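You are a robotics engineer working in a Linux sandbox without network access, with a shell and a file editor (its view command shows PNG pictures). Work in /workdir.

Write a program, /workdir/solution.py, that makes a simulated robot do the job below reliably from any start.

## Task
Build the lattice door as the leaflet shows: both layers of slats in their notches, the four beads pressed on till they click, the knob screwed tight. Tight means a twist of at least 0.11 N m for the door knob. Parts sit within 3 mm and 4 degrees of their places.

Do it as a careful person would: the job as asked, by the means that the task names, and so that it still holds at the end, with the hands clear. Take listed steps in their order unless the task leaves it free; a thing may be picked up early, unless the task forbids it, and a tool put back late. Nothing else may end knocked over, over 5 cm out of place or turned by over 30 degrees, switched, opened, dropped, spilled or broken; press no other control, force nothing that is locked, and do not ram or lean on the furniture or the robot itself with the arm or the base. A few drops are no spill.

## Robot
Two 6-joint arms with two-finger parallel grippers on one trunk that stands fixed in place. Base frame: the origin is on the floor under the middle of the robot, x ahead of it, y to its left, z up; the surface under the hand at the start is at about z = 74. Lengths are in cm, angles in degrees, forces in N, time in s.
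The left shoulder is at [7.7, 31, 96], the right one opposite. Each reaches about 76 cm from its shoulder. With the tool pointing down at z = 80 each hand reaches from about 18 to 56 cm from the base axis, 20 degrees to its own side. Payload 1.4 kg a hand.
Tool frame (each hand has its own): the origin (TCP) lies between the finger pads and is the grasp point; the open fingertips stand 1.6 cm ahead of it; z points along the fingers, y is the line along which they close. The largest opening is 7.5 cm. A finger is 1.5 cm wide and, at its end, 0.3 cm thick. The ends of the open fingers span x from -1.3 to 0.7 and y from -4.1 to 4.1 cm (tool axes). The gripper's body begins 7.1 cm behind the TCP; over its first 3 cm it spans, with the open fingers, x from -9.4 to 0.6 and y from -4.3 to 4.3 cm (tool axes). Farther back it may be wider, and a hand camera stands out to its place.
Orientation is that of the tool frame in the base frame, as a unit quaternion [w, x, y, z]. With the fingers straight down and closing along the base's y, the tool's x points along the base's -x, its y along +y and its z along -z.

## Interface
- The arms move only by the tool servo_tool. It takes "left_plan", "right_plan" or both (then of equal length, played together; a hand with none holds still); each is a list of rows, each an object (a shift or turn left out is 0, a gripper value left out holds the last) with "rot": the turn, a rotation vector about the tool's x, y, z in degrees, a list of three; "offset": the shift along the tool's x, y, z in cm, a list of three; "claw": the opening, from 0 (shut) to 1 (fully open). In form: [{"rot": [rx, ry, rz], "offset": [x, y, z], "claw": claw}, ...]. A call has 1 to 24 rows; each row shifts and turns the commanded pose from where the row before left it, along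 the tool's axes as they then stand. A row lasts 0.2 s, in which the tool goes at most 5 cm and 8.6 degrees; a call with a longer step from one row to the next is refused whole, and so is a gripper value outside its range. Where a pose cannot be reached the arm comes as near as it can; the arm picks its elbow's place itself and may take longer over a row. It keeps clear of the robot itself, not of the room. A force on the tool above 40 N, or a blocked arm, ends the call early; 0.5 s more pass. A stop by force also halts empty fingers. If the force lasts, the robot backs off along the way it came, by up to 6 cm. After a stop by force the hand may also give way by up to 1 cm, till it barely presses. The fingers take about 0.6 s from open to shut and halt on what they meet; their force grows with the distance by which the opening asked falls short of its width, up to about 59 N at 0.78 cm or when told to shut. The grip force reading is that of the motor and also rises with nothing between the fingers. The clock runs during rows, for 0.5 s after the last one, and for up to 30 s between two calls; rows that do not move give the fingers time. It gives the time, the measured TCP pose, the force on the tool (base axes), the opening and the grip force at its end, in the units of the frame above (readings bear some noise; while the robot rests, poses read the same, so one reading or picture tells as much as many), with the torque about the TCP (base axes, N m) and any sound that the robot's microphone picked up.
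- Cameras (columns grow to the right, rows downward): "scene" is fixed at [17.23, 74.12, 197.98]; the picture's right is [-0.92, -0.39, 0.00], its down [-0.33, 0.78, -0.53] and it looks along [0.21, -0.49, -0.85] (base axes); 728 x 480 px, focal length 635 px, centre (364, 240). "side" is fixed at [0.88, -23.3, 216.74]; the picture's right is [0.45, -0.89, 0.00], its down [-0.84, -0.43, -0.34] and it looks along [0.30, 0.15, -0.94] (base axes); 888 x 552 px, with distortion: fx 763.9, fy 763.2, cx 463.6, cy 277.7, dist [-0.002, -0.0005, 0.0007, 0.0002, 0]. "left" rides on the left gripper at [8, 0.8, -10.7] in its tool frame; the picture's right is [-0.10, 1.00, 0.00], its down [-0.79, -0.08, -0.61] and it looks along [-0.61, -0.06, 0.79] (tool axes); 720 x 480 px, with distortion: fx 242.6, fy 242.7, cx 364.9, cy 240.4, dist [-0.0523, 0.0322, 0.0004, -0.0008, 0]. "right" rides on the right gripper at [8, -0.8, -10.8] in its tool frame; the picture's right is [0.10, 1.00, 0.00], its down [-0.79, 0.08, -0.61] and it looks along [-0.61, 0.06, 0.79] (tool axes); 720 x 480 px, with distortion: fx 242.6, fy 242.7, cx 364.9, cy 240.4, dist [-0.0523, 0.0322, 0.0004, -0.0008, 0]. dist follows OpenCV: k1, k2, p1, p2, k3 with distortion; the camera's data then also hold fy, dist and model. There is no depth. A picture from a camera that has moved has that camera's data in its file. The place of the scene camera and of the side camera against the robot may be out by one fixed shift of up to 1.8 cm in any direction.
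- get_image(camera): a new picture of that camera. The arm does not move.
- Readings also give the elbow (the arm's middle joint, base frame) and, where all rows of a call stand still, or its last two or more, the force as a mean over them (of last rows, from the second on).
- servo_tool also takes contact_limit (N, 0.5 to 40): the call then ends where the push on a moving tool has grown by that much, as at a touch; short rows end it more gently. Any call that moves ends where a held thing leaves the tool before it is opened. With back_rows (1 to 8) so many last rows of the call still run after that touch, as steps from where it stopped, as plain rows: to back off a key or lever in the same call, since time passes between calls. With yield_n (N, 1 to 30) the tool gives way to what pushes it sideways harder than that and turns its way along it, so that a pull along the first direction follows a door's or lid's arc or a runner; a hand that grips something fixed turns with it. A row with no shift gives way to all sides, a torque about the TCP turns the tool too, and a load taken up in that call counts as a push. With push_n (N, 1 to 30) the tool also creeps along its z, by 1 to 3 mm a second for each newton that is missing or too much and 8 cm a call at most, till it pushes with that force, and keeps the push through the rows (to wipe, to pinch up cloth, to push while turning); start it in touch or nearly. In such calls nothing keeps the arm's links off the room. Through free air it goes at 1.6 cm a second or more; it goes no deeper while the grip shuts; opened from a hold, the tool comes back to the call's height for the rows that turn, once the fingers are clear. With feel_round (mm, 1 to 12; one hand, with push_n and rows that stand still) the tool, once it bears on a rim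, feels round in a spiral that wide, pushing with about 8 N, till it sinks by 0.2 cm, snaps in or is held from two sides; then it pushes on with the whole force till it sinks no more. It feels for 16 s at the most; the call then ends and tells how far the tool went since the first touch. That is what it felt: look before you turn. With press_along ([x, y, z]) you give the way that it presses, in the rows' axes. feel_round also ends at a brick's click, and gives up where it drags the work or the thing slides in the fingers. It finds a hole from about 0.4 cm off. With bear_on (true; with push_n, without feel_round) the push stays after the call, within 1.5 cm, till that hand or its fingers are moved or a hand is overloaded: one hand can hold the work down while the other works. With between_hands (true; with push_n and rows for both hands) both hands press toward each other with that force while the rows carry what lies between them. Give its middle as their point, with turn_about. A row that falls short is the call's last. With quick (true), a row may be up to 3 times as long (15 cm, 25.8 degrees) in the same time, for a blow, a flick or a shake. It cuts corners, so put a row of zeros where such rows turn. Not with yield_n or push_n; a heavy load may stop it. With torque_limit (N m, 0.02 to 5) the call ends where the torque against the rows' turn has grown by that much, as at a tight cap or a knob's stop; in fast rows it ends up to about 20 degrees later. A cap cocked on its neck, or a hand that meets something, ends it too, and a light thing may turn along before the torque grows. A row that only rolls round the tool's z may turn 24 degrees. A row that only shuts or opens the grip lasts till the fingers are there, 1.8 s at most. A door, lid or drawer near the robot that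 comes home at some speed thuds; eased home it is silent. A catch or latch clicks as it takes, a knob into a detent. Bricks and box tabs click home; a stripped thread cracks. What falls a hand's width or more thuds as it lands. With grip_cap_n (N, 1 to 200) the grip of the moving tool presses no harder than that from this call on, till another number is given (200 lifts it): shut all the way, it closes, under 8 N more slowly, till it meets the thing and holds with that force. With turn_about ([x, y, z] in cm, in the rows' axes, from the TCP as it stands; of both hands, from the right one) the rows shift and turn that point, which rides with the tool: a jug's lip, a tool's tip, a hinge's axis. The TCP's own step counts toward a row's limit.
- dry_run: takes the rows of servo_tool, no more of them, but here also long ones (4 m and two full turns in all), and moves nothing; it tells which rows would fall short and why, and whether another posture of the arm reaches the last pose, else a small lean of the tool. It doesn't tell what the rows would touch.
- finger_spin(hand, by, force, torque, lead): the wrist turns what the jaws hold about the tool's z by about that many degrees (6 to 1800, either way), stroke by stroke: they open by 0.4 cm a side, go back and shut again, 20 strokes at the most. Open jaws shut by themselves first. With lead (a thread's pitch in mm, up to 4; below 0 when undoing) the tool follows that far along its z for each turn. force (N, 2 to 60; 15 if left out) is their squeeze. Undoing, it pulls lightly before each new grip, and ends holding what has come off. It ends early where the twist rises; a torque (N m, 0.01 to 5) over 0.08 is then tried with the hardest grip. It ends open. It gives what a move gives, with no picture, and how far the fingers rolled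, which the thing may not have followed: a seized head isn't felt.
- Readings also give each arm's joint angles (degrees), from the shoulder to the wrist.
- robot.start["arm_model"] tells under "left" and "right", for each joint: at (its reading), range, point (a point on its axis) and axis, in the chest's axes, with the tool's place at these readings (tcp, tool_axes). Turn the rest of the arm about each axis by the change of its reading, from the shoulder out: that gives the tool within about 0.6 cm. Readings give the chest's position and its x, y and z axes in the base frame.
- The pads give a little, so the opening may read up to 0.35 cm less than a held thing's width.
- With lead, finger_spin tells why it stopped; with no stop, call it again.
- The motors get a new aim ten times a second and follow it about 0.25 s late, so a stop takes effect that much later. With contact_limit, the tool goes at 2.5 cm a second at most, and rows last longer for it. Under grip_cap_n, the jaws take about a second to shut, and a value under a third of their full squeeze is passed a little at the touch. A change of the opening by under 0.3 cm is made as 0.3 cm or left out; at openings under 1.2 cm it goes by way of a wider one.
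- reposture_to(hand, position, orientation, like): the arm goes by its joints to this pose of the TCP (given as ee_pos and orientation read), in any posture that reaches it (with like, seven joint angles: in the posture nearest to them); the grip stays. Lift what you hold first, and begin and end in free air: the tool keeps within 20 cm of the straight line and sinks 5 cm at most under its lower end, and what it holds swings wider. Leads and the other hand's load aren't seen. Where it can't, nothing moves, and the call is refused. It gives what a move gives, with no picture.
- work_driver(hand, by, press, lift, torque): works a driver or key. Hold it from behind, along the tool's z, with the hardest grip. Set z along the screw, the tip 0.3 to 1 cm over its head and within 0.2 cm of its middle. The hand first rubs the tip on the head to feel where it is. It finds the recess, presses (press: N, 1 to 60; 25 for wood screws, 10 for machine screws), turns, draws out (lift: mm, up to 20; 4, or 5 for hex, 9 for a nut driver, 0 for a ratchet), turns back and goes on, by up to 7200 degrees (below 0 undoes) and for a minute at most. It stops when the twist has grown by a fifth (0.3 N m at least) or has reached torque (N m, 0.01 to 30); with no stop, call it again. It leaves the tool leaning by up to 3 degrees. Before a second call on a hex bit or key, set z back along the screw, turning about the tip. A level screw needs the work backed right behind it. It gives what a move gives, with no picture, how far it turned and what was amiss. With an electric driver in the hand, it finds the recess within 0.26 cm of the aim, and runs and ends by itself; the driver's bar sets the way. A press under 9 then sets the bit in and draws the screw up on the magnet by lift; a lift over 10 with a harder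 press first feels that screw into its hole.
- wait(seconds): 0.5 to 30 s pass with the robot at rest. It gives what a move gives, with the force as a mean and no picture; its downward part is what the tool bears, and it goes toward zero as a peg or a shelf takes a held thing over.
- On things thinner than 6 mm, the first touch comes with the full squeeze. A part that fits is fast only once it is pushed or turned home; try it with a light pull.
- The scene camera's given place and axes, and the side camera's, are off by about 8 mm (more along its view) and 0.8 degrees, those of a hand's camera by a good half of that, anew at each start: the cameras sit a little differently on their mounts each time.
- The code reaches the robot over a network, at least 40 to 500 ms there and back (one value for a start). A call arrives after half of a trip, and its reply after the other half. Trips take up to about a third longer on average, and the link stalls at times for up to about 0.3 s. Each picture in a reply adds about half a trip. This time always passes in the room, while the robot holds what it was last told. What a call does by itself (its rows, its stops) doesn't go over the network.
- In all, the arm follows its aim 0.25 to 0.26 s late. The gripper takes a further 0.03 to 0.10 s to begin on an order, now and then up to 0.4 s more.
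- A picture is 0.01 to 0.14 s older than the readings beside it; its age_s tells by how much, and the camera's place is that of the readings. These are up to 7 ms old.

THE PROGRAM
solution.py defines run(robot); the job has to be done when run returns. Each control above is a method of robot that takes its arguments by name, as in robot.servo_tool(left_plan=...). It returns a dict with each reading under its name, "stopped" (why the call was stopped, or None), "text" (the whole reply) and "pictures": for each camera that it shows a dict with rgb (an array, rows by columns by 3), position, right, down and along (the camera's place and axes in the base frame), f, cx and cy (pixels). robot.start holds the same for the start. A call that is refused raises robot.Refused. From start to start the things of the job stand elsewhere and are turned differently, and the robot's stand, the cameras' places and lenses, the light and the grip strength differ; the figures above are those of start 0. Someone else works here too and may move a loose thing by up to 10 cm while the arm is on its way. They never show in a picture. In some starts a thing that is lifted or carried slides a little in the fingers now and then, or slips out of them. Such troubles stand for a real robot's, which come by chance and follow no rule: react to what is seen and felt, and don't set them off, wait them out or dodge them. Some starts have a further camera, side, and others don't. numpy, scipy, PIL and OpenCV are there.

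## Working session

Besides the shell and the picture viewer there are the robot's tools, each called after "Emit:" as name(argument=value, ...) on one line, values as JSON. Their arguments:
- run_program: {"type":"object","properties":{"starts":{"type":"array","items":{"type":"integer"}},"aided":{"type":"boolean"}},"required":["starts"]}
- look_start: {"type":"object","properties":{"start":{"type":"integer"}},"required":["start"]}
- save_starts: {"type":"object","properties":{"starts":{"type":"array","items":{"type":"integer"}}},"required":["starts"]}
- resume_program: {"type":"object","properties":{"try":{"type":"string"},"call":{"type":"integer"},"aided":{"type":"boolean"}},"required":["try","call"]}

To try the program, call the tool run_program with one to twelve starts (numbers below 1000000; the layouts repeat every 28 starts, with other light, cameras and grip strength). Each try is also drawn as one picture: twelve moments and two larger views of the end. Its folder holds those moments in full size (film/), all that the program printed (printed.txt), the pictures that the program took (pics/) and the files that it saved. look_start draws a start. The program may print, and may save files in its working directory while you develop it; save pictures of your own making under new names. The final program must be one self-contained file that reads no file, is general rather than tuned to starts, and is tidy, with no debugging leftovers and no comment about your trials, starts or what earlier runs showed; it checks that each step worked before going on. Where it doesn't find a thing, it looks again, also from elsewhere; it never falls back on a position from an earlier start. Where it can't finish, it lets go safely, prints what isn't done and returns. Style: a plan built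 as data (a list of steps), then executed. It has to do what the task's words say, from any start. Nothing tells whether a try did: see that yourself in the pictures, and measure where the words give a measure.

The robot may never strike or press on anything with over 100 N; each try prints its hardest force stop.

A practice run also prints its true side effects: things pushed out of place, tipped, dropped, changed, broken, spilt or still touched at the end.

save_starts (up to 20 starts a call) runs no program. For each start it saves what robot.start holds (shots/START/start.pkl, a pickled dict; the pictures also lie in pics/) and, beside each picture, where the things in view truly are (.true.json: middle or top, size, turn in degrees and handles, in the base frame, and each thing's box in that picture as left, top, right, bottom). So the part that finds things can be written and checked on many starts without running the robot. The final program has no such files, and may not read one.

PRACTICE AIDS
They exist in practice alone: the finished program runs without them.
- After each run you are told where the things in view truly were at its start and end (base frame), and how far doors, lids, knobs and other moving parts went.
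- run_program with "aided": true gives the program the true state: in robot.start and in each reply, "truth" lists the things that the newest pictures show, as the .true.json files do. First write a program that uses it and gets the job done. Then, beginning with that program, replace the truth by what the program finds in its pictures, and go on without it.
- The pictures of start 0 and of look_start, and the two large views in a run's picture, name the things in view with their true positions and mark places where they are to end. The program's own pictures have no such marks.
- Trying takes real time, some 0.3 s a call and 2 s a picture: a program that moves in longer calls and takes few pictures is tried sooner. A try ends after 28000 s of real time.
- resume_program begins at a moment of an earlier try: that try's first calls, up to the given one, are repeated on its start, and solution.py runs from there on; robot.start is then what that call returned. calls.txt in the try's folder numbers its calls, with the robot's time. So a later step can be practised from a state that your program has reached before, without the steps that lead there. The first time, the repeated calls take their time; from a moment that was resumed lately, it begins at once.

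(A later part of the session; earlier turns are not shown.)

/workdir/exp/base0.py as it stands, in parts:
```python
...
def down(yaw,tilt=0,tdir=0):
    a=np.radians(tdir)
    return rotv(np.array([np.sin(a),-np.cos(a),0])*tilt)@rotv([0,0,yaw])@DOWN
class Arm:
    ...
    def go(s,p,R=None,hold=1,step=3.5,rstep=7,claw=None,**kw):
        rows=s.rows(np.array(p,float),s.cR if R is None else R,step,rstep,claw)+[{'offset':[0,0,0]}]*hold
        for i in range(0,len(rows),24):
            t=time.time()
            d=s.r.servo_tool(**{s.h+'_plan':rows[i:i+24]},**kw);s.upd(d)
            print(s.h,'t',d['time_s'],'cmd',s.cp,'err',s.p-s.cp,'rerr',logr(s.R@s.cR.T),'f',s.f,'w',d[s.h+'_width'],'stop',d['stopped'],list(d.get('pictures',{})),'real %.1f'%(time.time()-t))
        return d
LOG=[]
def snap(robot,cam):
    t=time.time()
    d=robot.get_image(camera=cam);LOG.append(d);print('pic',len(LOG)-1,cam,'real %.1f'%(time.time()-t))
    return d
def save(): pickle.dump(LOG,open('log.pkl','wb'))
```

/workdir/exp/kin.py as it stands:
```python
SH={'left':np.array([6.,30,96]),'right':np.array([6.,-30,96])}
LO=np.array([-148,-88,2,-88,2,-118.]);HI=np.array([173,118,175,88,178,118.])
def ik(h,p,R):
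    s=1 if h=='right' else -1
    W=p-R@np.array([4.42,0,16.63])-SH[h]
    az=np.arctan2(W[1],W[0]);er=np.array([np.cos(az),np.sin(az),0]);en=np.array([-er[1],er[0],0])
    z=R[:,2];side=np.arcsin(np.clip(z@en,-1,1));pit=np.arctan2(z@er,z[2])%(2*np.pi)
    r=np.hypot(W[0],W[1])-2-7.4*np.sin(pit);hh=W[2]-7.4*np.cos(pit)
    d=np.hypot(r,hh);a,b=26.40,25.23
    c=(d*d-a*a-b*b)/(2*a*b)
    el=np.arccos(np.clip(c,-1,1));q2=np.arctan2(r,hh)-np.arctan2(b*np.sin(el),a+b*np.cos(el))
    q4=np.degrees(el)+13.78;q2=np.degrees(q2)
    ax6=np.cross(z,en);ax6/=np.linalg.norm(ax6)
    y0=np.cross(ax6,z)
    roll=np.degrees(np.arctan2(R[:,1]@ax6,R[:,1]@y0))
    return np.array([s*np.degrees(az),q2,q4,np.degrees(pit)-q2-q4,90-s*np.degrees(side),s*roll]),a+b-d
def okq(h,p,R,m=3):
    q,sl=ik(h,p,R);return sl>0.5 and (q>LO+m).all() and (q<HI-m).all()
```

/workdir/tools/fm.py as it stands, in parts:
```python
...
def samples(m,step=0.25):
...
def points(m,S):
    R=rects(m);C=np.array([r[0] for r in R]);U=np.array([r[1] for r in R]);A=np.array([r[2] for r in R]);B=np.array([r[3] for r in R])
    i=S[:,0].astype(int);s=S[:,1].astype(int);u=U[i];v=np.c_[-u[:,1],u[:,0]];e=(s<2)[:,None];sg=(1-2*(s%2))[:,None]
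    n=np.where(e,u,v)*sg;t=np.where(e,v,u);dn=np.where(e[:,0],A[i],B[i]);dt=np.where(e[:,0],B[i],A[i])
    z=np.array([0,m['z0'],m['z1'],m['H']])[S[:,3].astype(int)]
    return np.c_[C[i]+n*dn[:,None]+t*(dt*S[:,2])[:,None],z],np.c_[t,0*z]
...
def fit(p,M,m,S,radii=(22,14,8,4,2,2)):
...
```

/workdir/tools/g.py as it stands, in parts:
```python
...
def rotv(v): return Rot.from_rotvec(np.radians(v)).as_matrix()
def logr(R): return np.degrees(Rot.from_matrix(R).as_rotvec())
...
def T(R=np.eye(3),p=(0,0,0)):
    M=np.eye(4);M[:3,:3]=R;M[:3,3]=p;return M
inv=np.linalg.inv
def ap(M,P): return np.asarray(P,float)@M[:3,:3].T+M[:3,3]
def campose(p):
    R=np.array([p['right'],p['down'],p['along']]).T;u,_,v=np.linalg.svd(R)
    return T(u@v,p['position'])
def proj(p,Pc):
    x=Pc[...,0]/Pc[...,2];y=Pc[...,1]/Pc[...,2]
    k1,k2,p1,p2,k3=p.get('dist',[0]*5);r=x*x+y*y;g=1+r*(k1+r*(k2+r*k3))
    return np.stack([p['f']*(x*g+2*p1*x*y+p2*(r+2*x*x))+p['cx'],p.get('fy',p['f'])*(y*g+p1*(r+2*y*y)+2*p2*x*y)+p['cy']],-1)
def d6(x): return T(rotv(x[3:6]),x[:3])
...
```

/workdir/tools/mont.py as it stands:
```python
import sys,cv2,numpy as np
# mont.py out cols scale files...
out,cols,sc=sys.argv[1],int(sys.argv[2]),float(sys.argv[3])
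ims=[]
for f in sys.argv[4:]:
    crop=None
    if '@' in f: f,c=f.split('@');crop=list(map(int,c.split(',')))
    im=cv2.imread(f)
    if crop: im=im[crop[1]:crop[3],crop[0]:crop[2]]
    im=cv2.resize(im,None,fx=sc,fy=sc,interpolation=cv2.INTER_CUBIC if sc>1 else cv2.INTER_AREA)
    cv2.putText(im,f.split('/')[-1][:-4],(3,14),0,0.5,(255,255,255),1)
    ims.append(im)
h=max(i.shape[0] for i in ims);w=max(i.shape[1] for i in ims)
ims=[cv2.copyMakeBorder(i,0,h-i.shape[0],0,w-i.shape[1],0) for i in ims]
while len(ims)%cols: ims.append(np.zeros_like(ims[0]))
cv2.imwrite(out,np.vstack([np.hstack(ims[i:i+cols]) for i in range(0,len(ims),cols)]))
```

View /workdir/v/a.png

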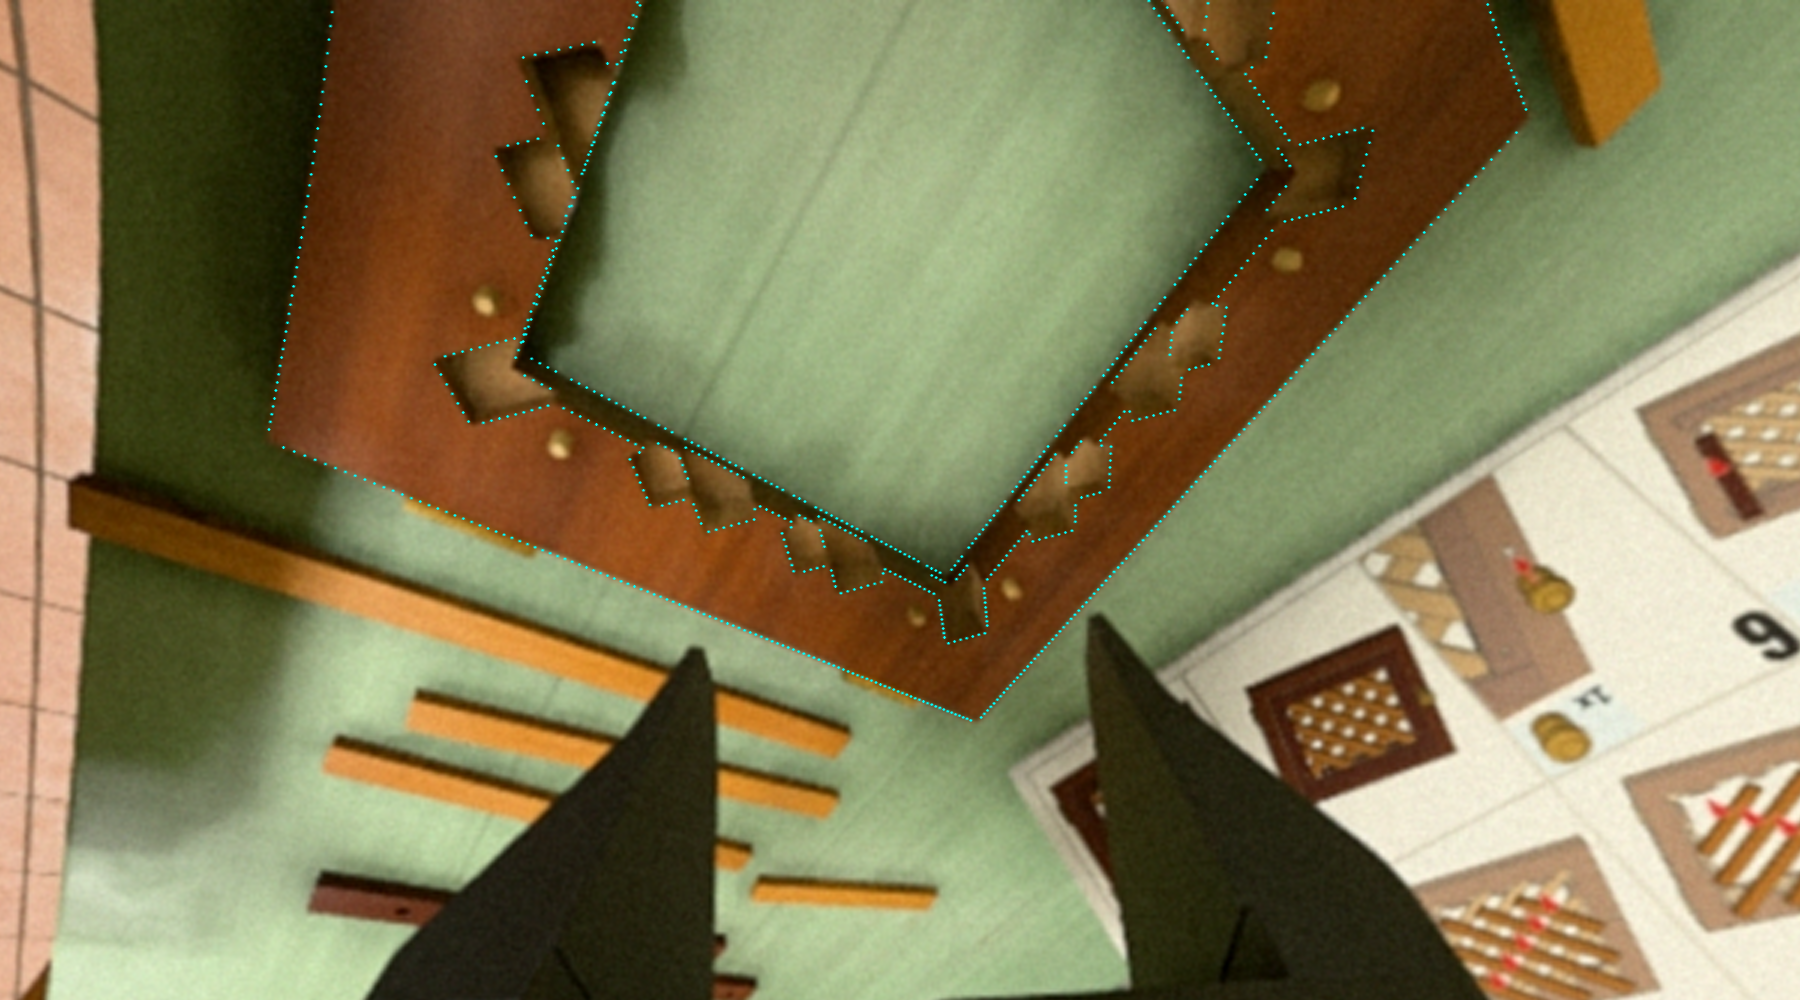

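```bash
cd /workdir; cat > tools/f4.py <<'E'
import fm
from fm import *
for gam in(1.0,1.6,2.2):
  fm.prep=lambda p:cv2.GaussianBlur((p['rgb'].astype(np.float32)/110)**gam*110/gam**.5,(0,0),0.6)
  out,m=pickle.load(open('v/fits2.pkl','rb'));keys=['win','H','nw','ne','z0','z1','pitch','dl']
  for it in range(3):
    S=samples(m);Hs=0;gs=0
    for o in out:
        p=o['p'];o['M'],o['o']=fit(p,o['M'],m,S,(1.5,));idx,uv,n,w,r=o['o']
        def res(x):
            mm=dict(m)
            for k,v in zip(keys,x[6:]):mm[k]+=v
            return w*((proj(p,ap(o['M']@d6(x),points(mm,S[idx])[0]))-uv)*n).sum(1)
        x=np.zeros(6+len(keys));r=res(x);J=np.array([(res(e*1e-3)-r)/1e-3 for e in np.eye(len(x))]).T
        W=1/(1+(r/.35)**2);A=J.T@(J*W[:,None]);g=J.T@(W*r)
        K=A[6:,:6]@inv(A[:6,:6]);Hs=Hs+A[6:,6:]-K@A[:6,6:];gs=gs+g[6:]-K@g[:6]
    dx=-np.linalg.solve(Hs,gs)*1.3
    for k,v in zip(keys,dx):m[k]+=v
  print(gam,{k:round(float(v),3) for k,v in m.items()},np.mean([np.median(abs(o['o'][4]/o['o'][3])) for o in out]))
  pickle.dump((out,m),open(f'v/fits3_{gam}.pkl','wb'))
E
python3 tools/f4.py
cat > tools/a1.py <<'E'
from fm import *
exec(open('exp/kin.py').read())
def chain(h,q):
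    s=1 if h=='right' else -1
    M=T(p=SH[h]);ax=[];pt=[]
    def j(M,a,ang,off):
        M=M@T(p=off);ax.append(M[:3,:3]@np.array(a,float));pt.append(M[:3,3].copy());return M@T(rotv(np.array(a)*ang))
    M=j(M,[0,0,s],q[0],[0,0,0]);M=j(M,[0,1,0],q[1],[2,0,0]);M=j(M,[0,1,0],q[2]-13.78,[0,0,26.4]);M=j(M,[0,1,0],q[3]+13.78,[0,0,25.23])
    M=j(M,[s,0,0],q[4]-90,[0,0,7.4]);M=j(M,[0,0,s],q[5],[0,0,0])
    return M@T(p=[4.42,0,16.63]),np.array(ax),np.array(pt)
if __name__=='__main__':
  import sys
  out,m=pickle.load(open(sys.argv[1],'rb'))
  for run in('005_start15','005_start27'):
    for h in('left','right'):
        O=[o for o in out if o['run']==run and o['h']==h]
        for o in O:
            o['X']=inv(o['tool'])@campose(o['p'])
        X=T(Rot.from_matrix([o['X'][:3,:3] for o in O]).mean().as_matrix(),np.mean([o['X'][:3,3] for o in O],0))
        for o in O:
            o['tl']=campose(o['p'])@inv(X);o['q']=ik(h,o['tl'][:3,3],o['tl'][:3,:3])[0]
            o['qc']=ik(h,*o['cmd'])[0]
        print(run,h,len(O),'X',X[:3,3],'chk',abs(chain(h,O[0]['q'])[0]-O[0]['tl']).max())
        def grav(q):
            M,ax,pt=chain(h,q);ms=[(1.2,(pt[1]+pt[2])/2,1),(1.0,(pt[2]+pt[3])/2,2),(.4,pt[3],3),(.4,pt[4],4),(.7,ap(M,[-4,0,-10]),5)]
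            return np.array([sum(mm*9.8*np.cross((c-pt[i])/100,[0,0,-1])@ax[i] for mm,c,k in ms if k>=i) for i in range(6)])
        for o in O:o['g']=grav(o['q'])
        def res(x,use):
            r=[]
            for o in O:
                q=o['q']+x[:6]+use[0]*x[15:21]*o['g']+use[1]*x[21:27]*np.tanh((o['qc']-o['q'])/.1)
                E=inv(chain(h,q)[0]@d6(x[6:12]))@o['F']@d6([x[12],x[13],0,0,0,x[14]])@inv(o['M'])@inv(X)
                r+=[*(E[:3,3]*10),*(logr(E[:3,:3])*3)]
            return np.r_[r,x[:6]/3*.3,x[6:9]/.4*.3,x[9:12]/.5*.3,x[12:14]/.03*.3,x[14]/.3*.3,x[15:21]*.3,x[21:]*.3]
        for use in((0,0),(1,0),(1,1)):
            r=least_squares(res,np.zeros(27),args=(use,),loss='soft_l1');e=r.fun[:6*len(O)].reshape(-1,6)/[1,1,1,3,3,3];x=r.x
            print('  ',use,'rms',e.std(0),'off',x[:6],'cam',x[6:12],'F',x[12:15],'\n         g',x[15:21],'bl',x[21:])
E
python3 tools/a1.py v/fits3_1.6.pkl
```

```text
1.0 {'win': 9.026, 'H': 2.573, 'nw': 0.974, 'ne': 0.088, 'z0': 0.774, 'z1': 1.611, 'pitch': 4.005, 'out': 14.0, 'l0': 14.3, 'dl': 4.01} 0.1819149380512114
1.6 {'win': 9.03, 'H': 2.628, 'nw': 0.98, 'ne': 0.094, 'z0': 0.83, 'z1': 1.666, 'pitch': 4.005, 'out': 14.0, 'l0': 14.3, 'dl': 4.01} 0.17827250742933298
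2.2 {'win': 9.037, 'H': 2.673, 'nw': 0.987, 'ne': 0.101, 'z0': 0.875, 'z1': 1.711, 'pitch': 4.006, 'out': 14.0, 'l0': 14.3, 'dl': 4.011} 0.1973887737659175
005_start15 left 21 X [  7.97   0.74 -10.72] chk 3.552713678800501e-15
   (0, 0) rms [0.7  0.81 0.83 0.15 0.11 0.15] off [-0.72  0.66 -0.11  1.31  1.08  2.44] cam [-0.19 -0.01 -0.12  0.16 -0.09 -0.06] F [-0.13 -0.13  0.26] 
         g [0. 0. 0. 0. 0. 0.] bl [0. 0. 0. 0. 0. 0.]
   (1, 0) rms [0.62 0.71 0.81 0.11 0.11 0.14] off [-0.71  0.13 -0.46  1.42  1.08  2.41] cam [-0.19 -0.   -0.    0.15 -0.08 -0.06] F [-0.16 -0.15  0.23] 
         g [0.   0.03 0.08 0.76 0.11 0.77] bl [0. 0. 0. 0. 0. 0.]
   (1, 1) rms [0.6  0.63 0.8  0.12 0.11 0.13] off [-0.71  0.16 -0.49  1.4   1.07  2.46] cam [-0.18  0.01 -0.02  0.14 -0.08 -0.07] F [-0.16 -0.16  0.29] 
         g [0.   0.04 0.08 0.72 0.35 0.68] bl [-0.06 -0.02  0.01 -0.01  0.05 -0.09]
005_start15 right 20 X [  7.98  -0.77 -10.8 ] chk 1.0658141036401503e-14
   (0, 0) rms [0.82 0.56 0.76 0.13 0.19 0.15] off [-1.18  0.31  0.36  1.   -1.03 -1.03] cam [ 0.5   0.04 -0.31 -0.25 -0.39 -0.03] F [ 0.17 -0.33 -0.93] 
         g [0. 0. 0. 0. 0. 0.] bl [0. 0. 0. 0. 0. 0.]
   (1, 0) rms [0.79 0.53 0.65 0.12 0.19 0.15] off [-1.21  0.04  0.58  1.34 -1.07 -0.98] cam [ 0.51  0.04 -0.11 -0.22 -0.36 -0.03] F [ 0.16 -0.3  -1.01] 
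         g [ 0.    0.02 -0.12  0.88  1.36 -0.17] bl [0. 0. 0. 0. 0. 0.]
   (1, 1) rms [0.84 0.46 0.56 0.12 0.18 0.14] off [-1.25  0.42  0.31  1.4  -1.08 -1.07] cam [ 0.49  0.05 -0.12 -0.21 -0.39 -0.04] F [ 0.14 -0.23 -0.99] 
         g [ 0.   -0.01 -0.1   0.85  1.44 -0.23] bl [-0.1   0.07  0.03 -0.02  0.01 -0.02]
005_start27 left 21 X [  8.01   0.81 -10.74] chk 2.842170943040401e-14
   (0, 0) rms [0.91 0.88 1.41 0.2  0.14 0.15] off [ 0.03  0.37  0.29 -0.57  0.42 -1.03] cam [ 0.03 -0.69 -0.49  0.32 -0.41  0.1 ] F [-0.    0.    0.12] 
         g [0. 0. 0. 0. 0. 0.] bl [0. 0. 0. 0. 0. 0.]
   (1, 0) rms [0.88 0.8  1.32 0.17 0.14 0.15] off [ 0.02 -0.46  0.29 -0.5   0.4  -1.06] cam [ 0.03 -0.68 -0.37  0.27 -0.39  0.1 ] F [ 0.03 -0.03  0.1 ] 
         g [ 0.    0.06  0.02  0.61 -0.09  0.82] bl [0. 0. 0. 0. 0. 0.]
   (1, 1) rms [0.77 0.73 1.27 0.16 0.13 0.16] off [ 0.05 -0.41 -0.68 -0.39  0.42 -1.  ] cam [ 0.04 -0.63 -0.38  0.26 -0.38  0.1 ] F [ 0.01 -0.01  0.09] 
         g [-0.    0.07  0.17  0.42 -0.22  0.66] bl [-0.1  -0.11 -0.14 -0.09 -0.04 -0.05]
005_start27 right 24 X [  7.97  -0.79 -10.79] chk 1.0658141036401503e-14
   (0, 0) rms [1.15 0.84 1.46 0.33 0.27 0.22] off [ 0.73  0.13  1.24  0.19  2.96 -1.94] cam [ 0.37  0.01 -0.54 -0.19 -0.35 -0.05] F [0.77 0.33 0.43] 
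         g [0. 0. 0. 0. 0. 0.] bl [0. 0. 0. 0. 0. 0.]
   (1, 0) rms [1.17 0.97 1.12 0.41 0.27 0.21] off [ 0.7   0.09  3.23  0.67  2.94 -1.96] cam [ 0.39 -0.01 -0.33 -0.14 -0.33 -0.05] F [0.68 0.32 0.42] 
         g [ 0.    0.01 -0.54  0.94  0.39  0.28] bl [0. 0. 0. 0. 0. 0.]
   (1, 1) rms [1.09 0.94 1.01 0.41 0.26 0.2 ] off [ 0.64  0.4   2.87  0.83  2.95 -1.89] cam [ 0.37 -0.02 -0.33 -0.13 -0.35 -0.05] F [0.57 0.25 0.31] 
         g [ 0.    0.   -0.55  0.93  0.27 -0.  ] bl [-0.2   0.02  0.08  0.02 -0.01 -0.03]
```

```bash
cd /workdir; cat >> exp/base0.py <<'E'
import builtins
_lf=open('log.txt','w')
def print(*a): builtins.print(*a,file=_lf,flush=True)
def shot(robot,a,tag=''):
    d=snap(robot,a.h);d['read']={k:v for k,v in a.d.items() if k not in('truth','text')};d['h']=a.h;d['cmd']=(a.cp.copy(),a.cR.copy());d['tag']=tag;print(tag)
E
cat > exp/e3.py <<'E'
def run(robot):
    LOG.append(robot.start)
    L=Arm(robot,'left');R=Arm(robot,'right')
    R.go([28,-45,94],down(-30))
    k=np.array([21.8,43.4])
    for yaw,d,z in((0,5,79),(90,5,79),(45,1,79),(-45,-2,79),(130,-1,79)):
        u=np.array([np.cos(np.radians(yaw)),np.sin(np.radians(yaw))])
        L.go([*(k+d*u),z+3],down(yaw));L.go([*(k+d*u),z]);shot(robot,L,'knob')
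    L.go([35,42,84],down(0))
    for p,yaw in(((38,40,79),0),((52,40,79),0),((33,54,79),50)):
        L.go(p,down(yaw));shot(robot,L,'bead')
    L.go([28,20,88],down(-40))
    for c in(1,.6,.4,.24,0):
        L.go(L.cp,claw=c,hold=4);shot(robot,L,'claw%g'%c)
    L.go([32,3,95],down(-90,0),claw=1)
    for yaw,c in((0,.4),(45,.4),(90,.4),(135,.4)):
        R.go([32,-20,90],down(yaw),claw=c)
        L.go([32,-1,100],down(-90,25,-90));shot(robot,L,'other')
        snap(robot,'side');snap(robot,'scene')
    L.go([28,30,94],down(0))
    R.go([30,-48,84],down(-30),claw=0)
    R.go([30,-50,78],down(-30),claw=0)
    for i in range(14):
        R.go(R.cp+[0,0,-.3],hold=2);print(R.d['right_mean force'],R.d['right_ft_torque'])
        if i%3==0:shot(robot,R,'press')
    for i in range(8):
        R.go(R.cp+[0,0,.3],hold=2);print(R.d['right_mean force'])
    R.go(R.cp+[0,0,8])
    save()
E
cat exp/base0.py exp/kin.py exp/e3.py > solution.py
```

```text
(no output)
```

Emit:
run_program(starts=[15])

```text
start 15: the program ran to its end; ended at 103 s after 88 calls; force stops 0; side effects: none; picture: runs/006_start15/film.png
truly, at the start (base frame, cm): door frame middle [34.3, 0.2, 75.8], turned -89.0 degrees; long slat middle [38.8, 17.6, 74.4], turned 1.0 degrees; medium slat middle [41.4, 24.3, 74.4], turned -1.0 degrees; medium slat middle [39.0, 28.5, 74.4], turned 0.0 degrees; short slat middle [22.9, 31.7, 74.4], turned 97.0 degrees; short slat middle [59.2, 32.2, 74.4], turned 173.0 degrees; long slat middle [30.2, -19.1, 74.4], turned -178.0 degrees; medium slat middle [36.4, -23.7, 74.4], turned 4.0 degrees; medium slat middle [34.1, -28.6, 74.4], turned -2.0 degrees; short slat middle [56.7, -50.8, 74.4], turned -27.0 degrees; short slat middle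 [52.4, -30.1, 74.4], turned 12.0 degrees; long bead middle [41.1, 39.2, 74.5], turned 177.0 degrees; short bead middle [33.3, 54.2, 74.5], turned 140.0 degrees; long bead middle [36.2, -38.3, 74.5], turned 0.0 degrees; short bead middle [43.4, -43.0, 74.5], turned -88.0 degrees; door knob middle [21.8, 43.4, 75.2], turned 179.0 degrees
truly, at the end (base frame, cm): door frame middle [34.3, 0.2, 75.8], turned -89.0 degrees; long slat middle [38.8, 17.6, 74.4], turned 1.0 degrees; medium slat middle [41.4, 24.3, 74.4], turned -1.0 degrees; medium slat middle [39.0, 28.5, 74.4], turned 0.0 degrees; short slat middle [22.9, 31.7, 74.4], turned 97.0 degrees; short slat middle [59.2, 32.2, 74.4], turned 173.0 degrees; long slat middle [30.2, -19.1, 74.4], turned -178.0 degrees; medium slat middle [36.4, -23.7, 74.4], turned 4.0 degrees; medium slat middle [34.1, -28.6, 74.4], turned -2.0 degrees; short slat middle [56.7, -50.8, 74.4], turned -27.0 degrees; short slat middle [52.4, -30.1, 74.4], turned 12.0 degrees; long bead middle [41.1, 39.2, 74.5], turned 177.0 degrees; short bead middle [33.3, 54.2, 74.5], turned 140.0 degrees; long bead middle [36.2, -38.3, 74.5], turned 0.0 degrees; short bead middle [43.4, -43.0, 74.5], turned -88.0 degrees; door knob middle [21.8, 43.4, 75.2], turned 179.0 degrees
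```

```bash
cd /workdir; D=$(ls -d runs/*|tail -1); echo $D; ls $D/pics | grep png | tr '\n' ' '; grep -v ^pic $D/log.txt | cut -c1-170 | tail -68
```

```text
runs/006_start15
000_left.png 000_right.png 000_scene.png 000_side.png 005_left.png 009_left.png 012_left.png 016_left.png 021_left.png 025_left.png 027_left.png 030_left.png 034_left.png 036_left.png 038_left.png 041_left.png 043_left.png 048_left.png 049_side.png 050_scene.png 053_left.png 054_side.png 055_scene.png 058_left.png 059_side.png 060_scene.png 063_left.png 064_side.png 065_scene.png 072_right.png 077_right.png 081_right.png 086_right.png 091_right.png claw0
left t 50.5 cmd [32.  3. 95.] err [3.25 2.48 4.02] rerr [-0.49 -0.32  8.6 ] f [-2.4  1.6 -1.1] w 7.5 stop None [] real 1.3
right t 52.9 cmd [ 32. -20.  90.] err [-0.03 -0.11  0.07] rerr [ 0.23  0.   -0.11] f [-2.3 -0.4 -0.8] w 3.06 stop None [] real 1.7
left t 54.4 cmd [ 32.  -1. 100.] err [3.83 2.52 3.71] rerr [ 0.45 -0.    8.22] f [ 0.4  0.6 -0.7] w 7.5 stop None [] real 2.0
other
right t 56.9 cmd [ 32. -20.  90.] err [-0.02 -0.09 -0.14] rerr [-0.07  0.47 -0.59] f [ 0.5 -0.7  0. ] w 3.06 stop None [] real 2.1
left t 57.9 cmd [ 32.  -1. 100.] err [3.83 2.52 3.72] rerr [ 0.44 -0.14  8.34] f [-0.2 -0.4 -0.2] w 7.5 stop None [] real 0.8
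other
right t 60.3 cmd [ 32. -20.  90.] err [ 0.13  0.01 -0.1 ] rerr [-0.08  0.41 -0.16] f [ 2.1  0.  -0.2] w 3.06 stop None [] real 2.1
left t 61.3 cmd [ 32.  -1. 100.] err [3.83 2.52 3.72] rerr [ 0.28 -0.14  8.34] f [ 0.3  0.4 -0.8] w 7.5 stop None [] real 0.9
other
right t 63.7 cmd [ 32. -20.  90.] err [ 0.1   0.09 -0.09] rerr [ 0.17 -0.19 -0.13] f [0.2 1.4 0.2] w 3.06 stop None [] real 1.4
left t 64.7 cmd [ 32.  -1. 100.] err [3.84 2.52 3.73] rerr [ 0.28 -0.14  8.34] f [-0.9  0.1  0.5] w 7.5 stop None [] real 0.6
other
left t 68.5 cmd [28. 30. 94.] err [-0.53  1.48  3.85] rerr [-0.23 -0.46  8.26] f [ 1.3 -0.1  0.5] w 7.5 stop None [] real 2.9
right t 73.9 cmd [ 30. -48.  84.] err [0.04 0.13 0.06] rerr [ 0.3 -0.2  0.2] f [-1.3 -0.1 -1.9] w 0.0 stop None [] real 4.8
right t 74.7 cmd [ 30. -48.  84.] err [ 0.03  0.04 -0.02] rerr [ 0.22 -0.06  0.09] f [-1.6  0.9  0.2] w 0.0 stop None [] real 0.7
right t 75.8 cmd [ 30. -50.  78.] err [ 0.04 -0.13  0.1 ] rerr [ 0.08 -0.14 -0.13] f [-3.5  4.   1.5] w 0.0 stop None [] real 0.7
right t 77.0 cmd [ 30.  -50.   77.7] err [ 0.02 -0.12  0.12] rerr [ 0.22 -0.06 -0.13] f [-1.3  0.5  0.2] w 0.0 stop None [] real 1.1
[-0.41, 1.03, 1.29] [0.02, 0.0, -0.01]
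press
right t 78.2 cmd [ 30.  -50.   77.4] err [ 0.09 -0.11  0.13] rerr [-0.06 -0.22 -0.13] f [-0.3 -0.2 -0.3] w 0.0 stop None [] real 0.9
[0.02, 0.42, 1.18] [-0.01, 0.02, -0.02]
right t 79.4 cmd [ 30.  -50.   77.1] err [ 0.01 -0.12  0.12] rerr [ 0.08 -0.14 -0.13] f [0.5 0.3 0.5] w 0.0 stop None [] real 1.0
[0.42, 0.09, 1.06] [0.01, 0.01, 0.0]
right t 80.6 cmd [ 30.  -50.   76.8] err [ 0.07 -0.1   0.12] rerr [-0.06 -0.22 -0.13] f [0.9 0.1 0.8] w 0.0 stop None [] real 1.6
[-0.2, 0.19, 0.73] [-0.02, -0.01, -0.01]
press
right t 81.8 cmd [ 30.  -50.   76.5] err [ 0.07 -0.1   0.1 ] rerr [ 0.08 -0.14 -0.13] f [ 0.2 -0.4  0.7] w 0.0 stop None [] real 1.0
[-0.66, 0.65, 1.71] [-0.01, 0.04, -0.03]
right t 83.0 cmd [ 30.  -50.   76.2] err [ 0.11 -0.08  0.06] rerr [ 0.08 -0.14 -0.02] f [0.3 0.4 0.7] w 0.0 stop None [] real 1.2
[-0.03, -0.03, 1.03] [0.03, 0.03, -0.03]
right t 84.1 cmd [ 30.  -50.   75.9] err [ 0.15 -0.13  0.14] rerr [-0.06 -0.22 -0.02] f [-0.4 -1.   0.8] w 0.0 stop None [] real 0.9
[-0.19, -0.2, 1.36] [0.03, -0.03, 0.04]
press
right t 85.5 cmd [ 30.  -50.   75.6] err [ 0.11 -0.09  0.11] rerr [-0.06 -0.22 -0.02] f [-0.6 -1.   0.9] w 0.0 stop None [] real 1.1
[0.22, 0.05, 0.92] [0.02, 0.06, 0.01]
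right t 86.7 cmd [ 30.  -50.   75.3] err [ 0.14 -0.11  0.34] rerr [-0.06 -0.22 -0.02] f [-2.4  1.1  2.2] w 0.0 stop None [] real 1.5
[-0.44, -0.07, 3.6] [-0.02, -0.03, 0.01]
right t 87.8 cmd [ 30. -50.  75.] err [ 0.14 -0.11  0.62] rerr [-0.06 -0.22 -0.02] f [-1.1  1.2  4.3] w 0.0 stop None [] real 0.7
[-1.74, 1.05, 4.25] [0.01, -0.06, 0.01]
press
right t 89.1 cmd [ 30.  -50.   74.7] err [ 0.08 -0.18  0.9 ] rerr [-0.09 -0.33 -0.13] f [0.1 0.2 5.9] w 0.0 stop None [] real 0.7
[-0.62, 0.48, 6.34] [-0.01, 0.0, 0.0]
right t 90.3 cmd [ 30.  -50.   74.4] err [ 0.08 -0.17  1.18] rerr [-0.09 -0.33 -0.13] f [-1.   1.5  8. ] w 0.0 stop None [] real 0.7
[-1.51, 0.86, 8.31] [-0.03, -0.05, 0.02]
right t 91.4 cmd [ 30.  -50.   74.1] err [ 0.08 -0.17  1.45] rerr [-0.06 -0.22 -0.13] f [-2.4  1.6  9.5] w 0.0 stop None [] real 1.1
[-2.03, 1.62, 10.35] [-0.09, -0.09, -0.01]
press
right t 92.7 cmd [ 30.  -50.   73.8] err [ 0.12 -0.14  1.75] rerr [-0.06 -0.22 -0.13] f [-2.1  1.8 11. ] w 0.0 stop None [] real 0.8
[-2.65, 1.68, 11.63] [-0.01, -0.09, -0.03]
right t 93.9 cmd [ 30.  -50.   74.1] err [ 0.11 -0.16  1.46] rerr [-0.06 -0.22 -0.13] f [-2.3  0.8 10.2] w 0.0 stop None [] real 0.9
[-1.75, 1.65, 9.0]
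right t 95.0 cmd [ 30.  -50.   74.4] err [ 0.11 -0.15  1.18] rerr [-0.06 -0.22 -0.13] f [-2.8  2.2  8.3] w 0.0 stop None [] real 0.9
[-1.22, 1.13, 7.86]
right t 96.2 cmd [ 30.  -50.   74.7] err [ 0.11 -0.15  0.91] rerr [-0.06 -0.22 -0.13] f [-2.1  1.5  5.2] w 0.0 stop None [] real 0.7
[-1.47, 1.65, 4.76]
right t 97.4 cmd [ 30. -50.  75.] err [ 0.13 -0.13  0.64] rerr [-0.06 -0.22 -0.13] f [-0.3 -0.5  3.1] w 0.0 stop None [] real 1.1
[0.43, -0.11, 2.83]
right t 98.5 cmd [ 30.  -50.   75.3] err [ 0.12 -0.13  0.36] rerr [-0.06 -0.22 -0.13] f [ 0.6 -0.2  1.9] w 0.0 stop None [] real 1.0
[0.87, -0.9, 1.05]
right t 99.7 cmd [ 30.  -50.   75.6] err [ 0.08 -0.11  0.07] rerr [-0.06 -0.22 -0.13] f [ 1.2 -1.4 -0.6] w 0.0 stop None [] real 0.8
[1.18, -1.37, -0.08]
right t 100.9 cmd [ 30.  -50.   75.9] err [ 0.08  0.   -0.18] rerr [ 0.22 -0.06 -0.02] f [ 1.1 -1.1  0.1] w 0.0 stop None [] real 0.6
[1.72, -1.32, -1.64]
right t 102.0 cmd [ 30.  -50.   76.2] err [-0.04  0.03 -0.19] rerr [ 0.39  0.13 -0.13] f [ 0.8  0.5 -1. ] w 0.0 stop None [] real 0.9
[0.25, -0.53, -1.66]
right t 103.4 cmd [ 30.  -50.   84.2] err [-0.07  0.08 -0.22] rerr [ 0.42  0.24 -0.13] f [ 1.5  0.  -0.1] w 0.0 stop None [] real 1.0
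```

```bash
cd /workdir; P=runs/006_start15/pics; python3 tools/mont.py v/a.png 3 3 $P/{005,009,012,016,021}_left.png@270,60,450,260 $P/043_left.png@270,150,450,350;  python3 tools/mont.py v/b.png 3 0.9 $P/{025,027,030,038,043,048,053,058,063}_left.png
```

```text
(no output)
```

View /workdir/v/a.png

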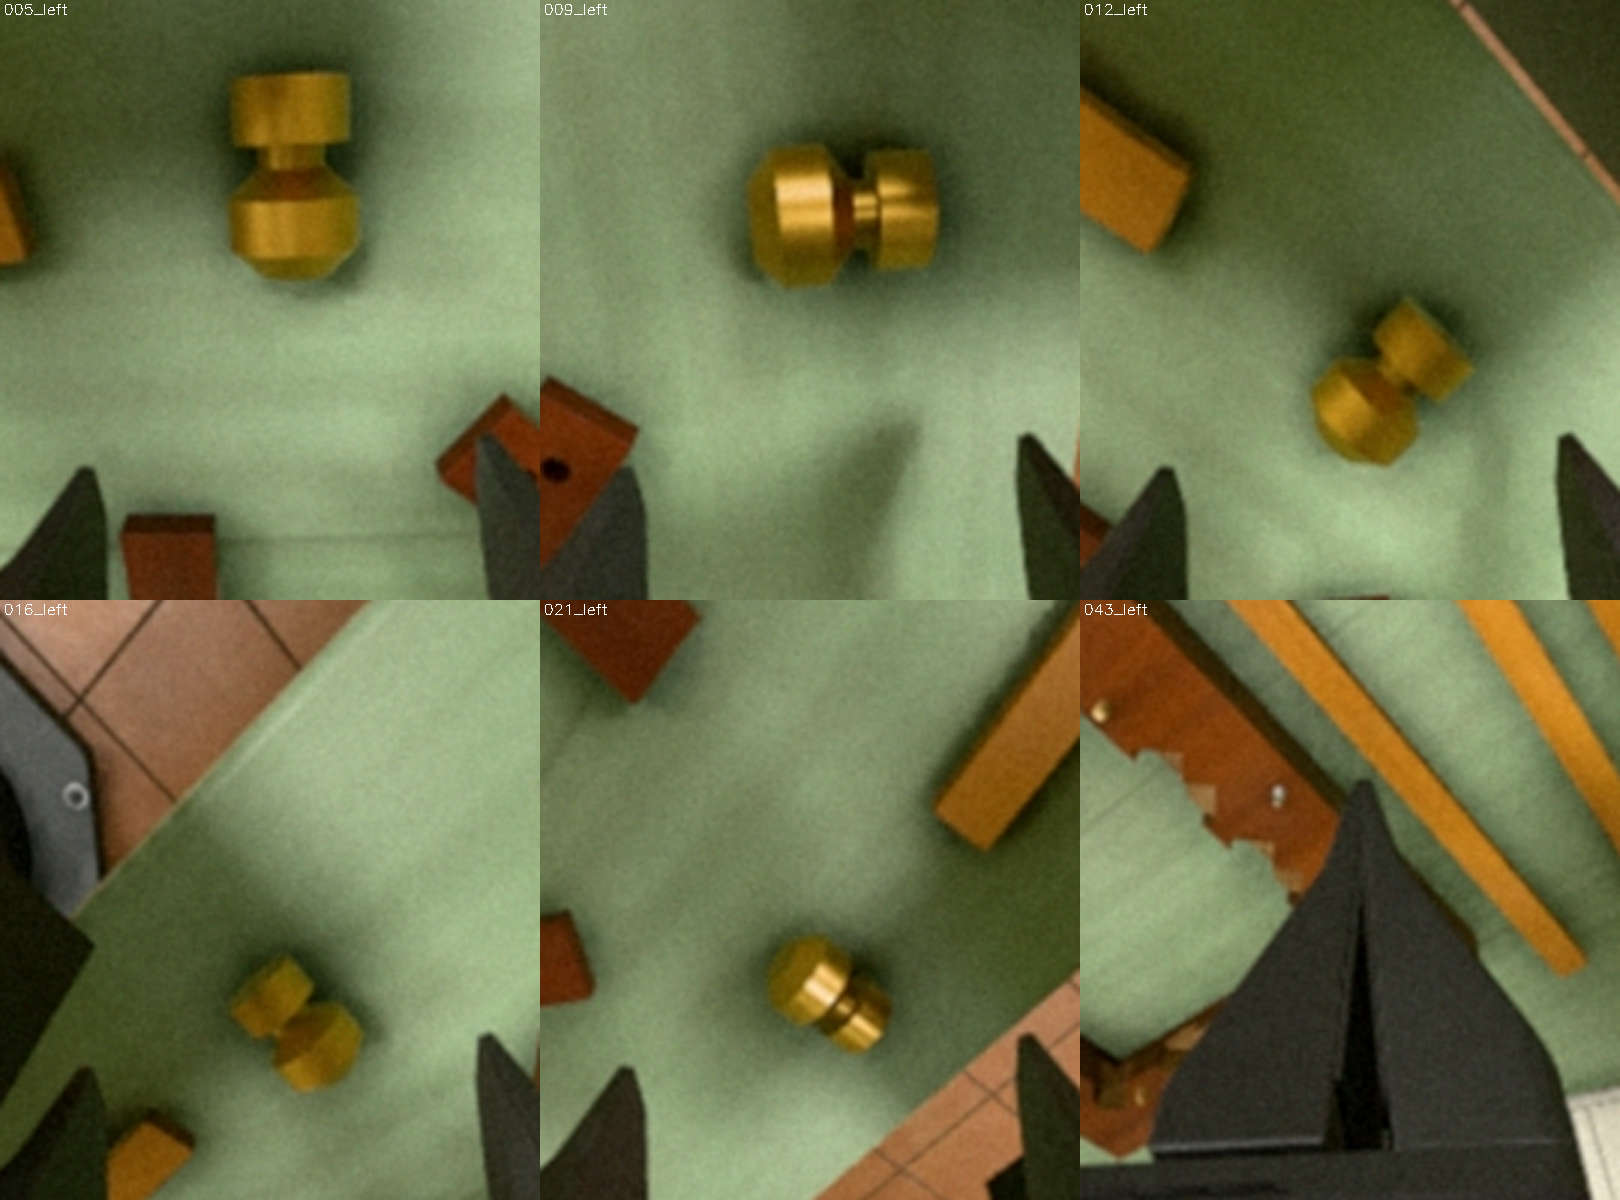

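View /workdir/v/b.png

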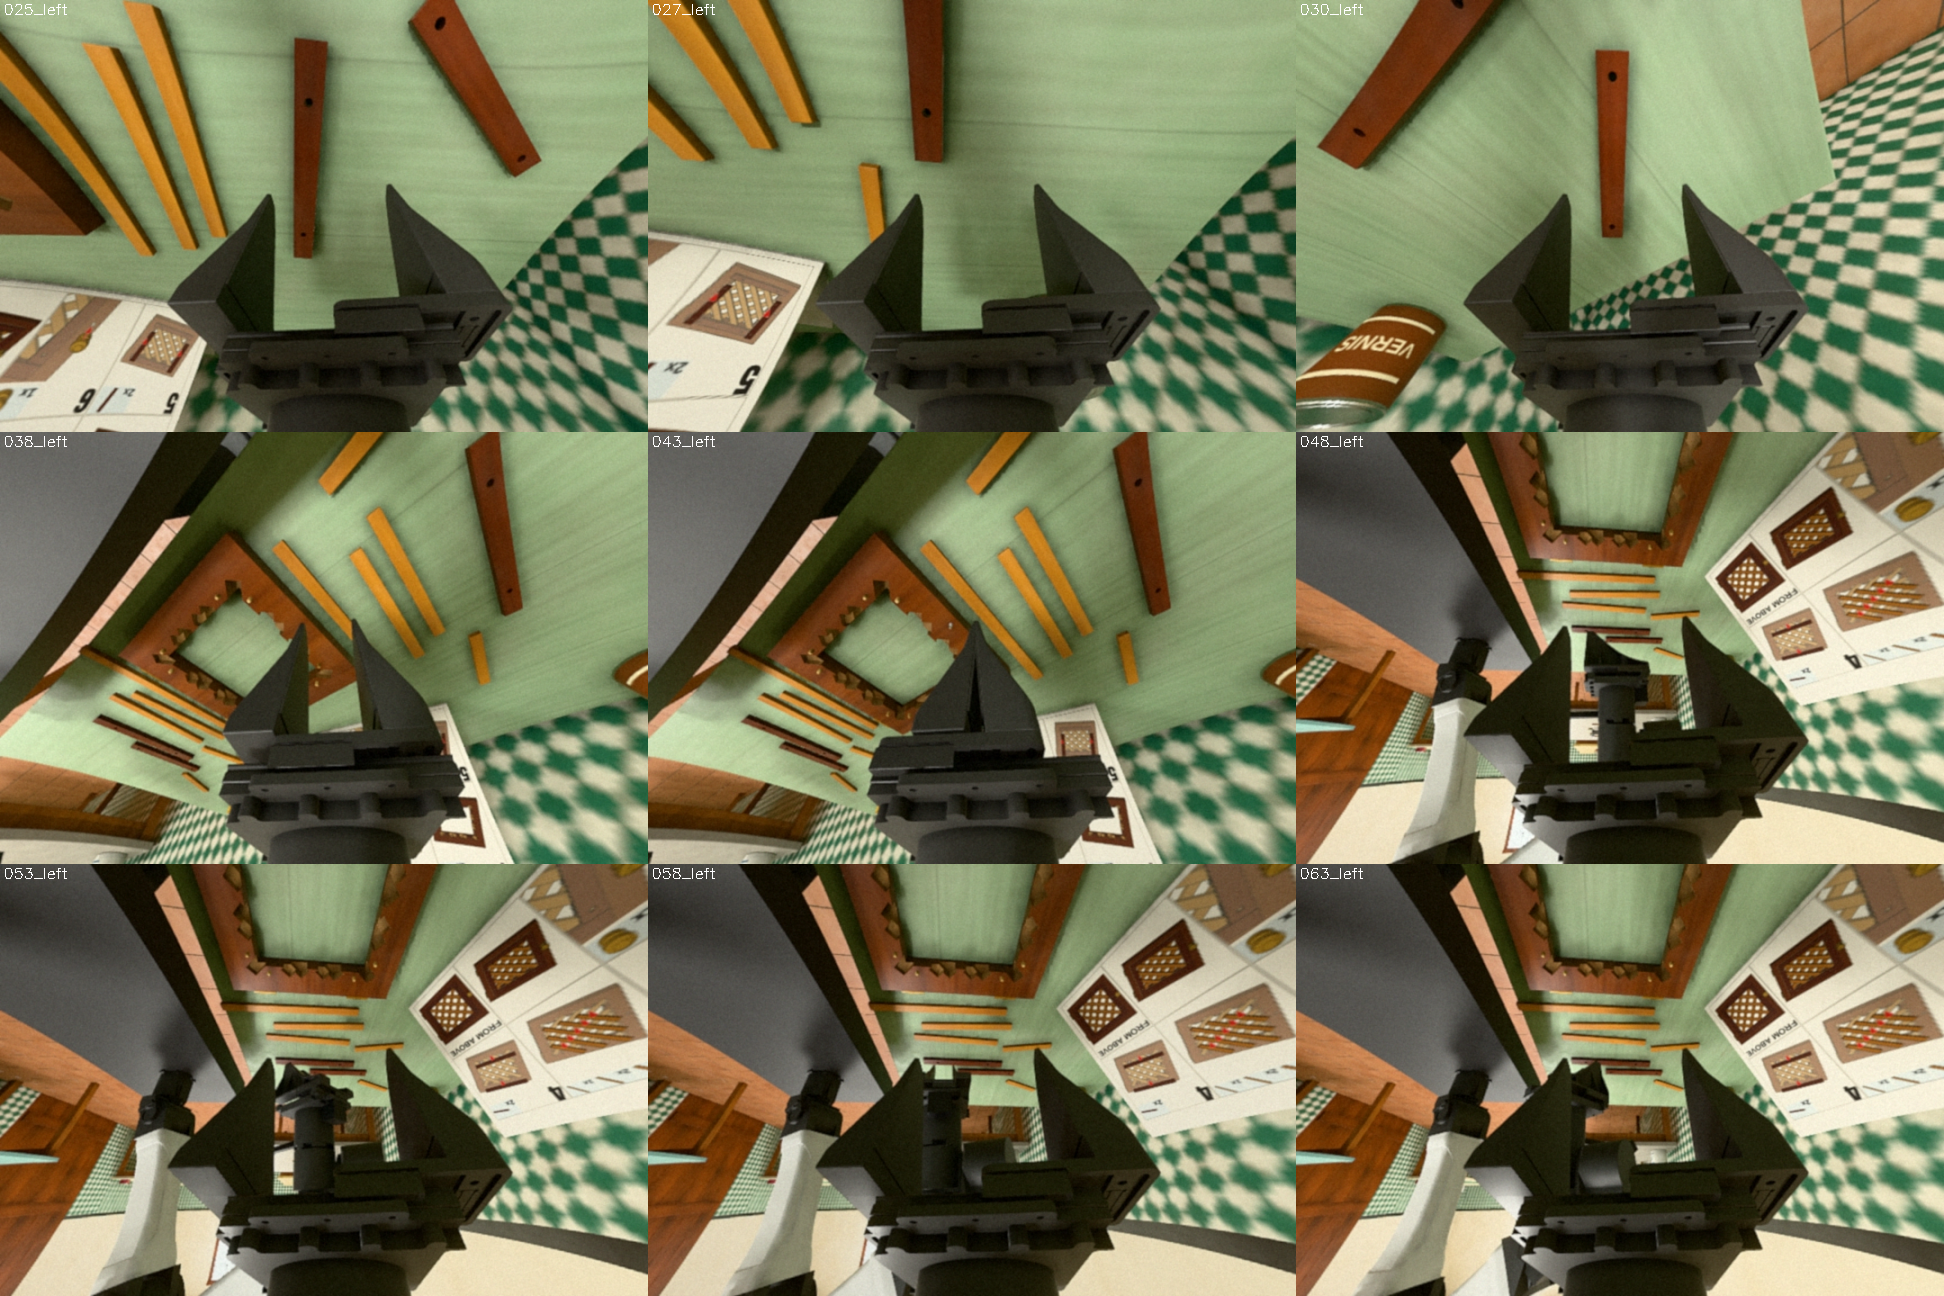

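```bash
cd /workdir; P=runs/006_start15/pics; python3 tools/mont.py v/a.png 4 4 $P/{048,053,058,063}_left.png@290,200,410,380; python3 tools/mont.py v/b.png 4 2 $P/{050,055,060,065}_scene.png@200,0,440,200 ; ls runs/006_start15/film; python3 - <<'E'
import cv2,numpy as np
a=cv2.imread('/workdir/v/a.png');b=cv2.imread('/workdir/v/b.png')
c=np.vstack([a,b]);c=(255*(c/255.)**.6).astype(np.uint8)
cv2.imwrite('/workdir/v/a.png',c)
E
```

```text
00_0s.png
01_11s.png
02_24s.png
03_30s.png
04_41s.png
05_53s.png
06_58s.png
07_65s.png
08_79s.png
09_86s.png
10_97s.png
11_103s.png
```

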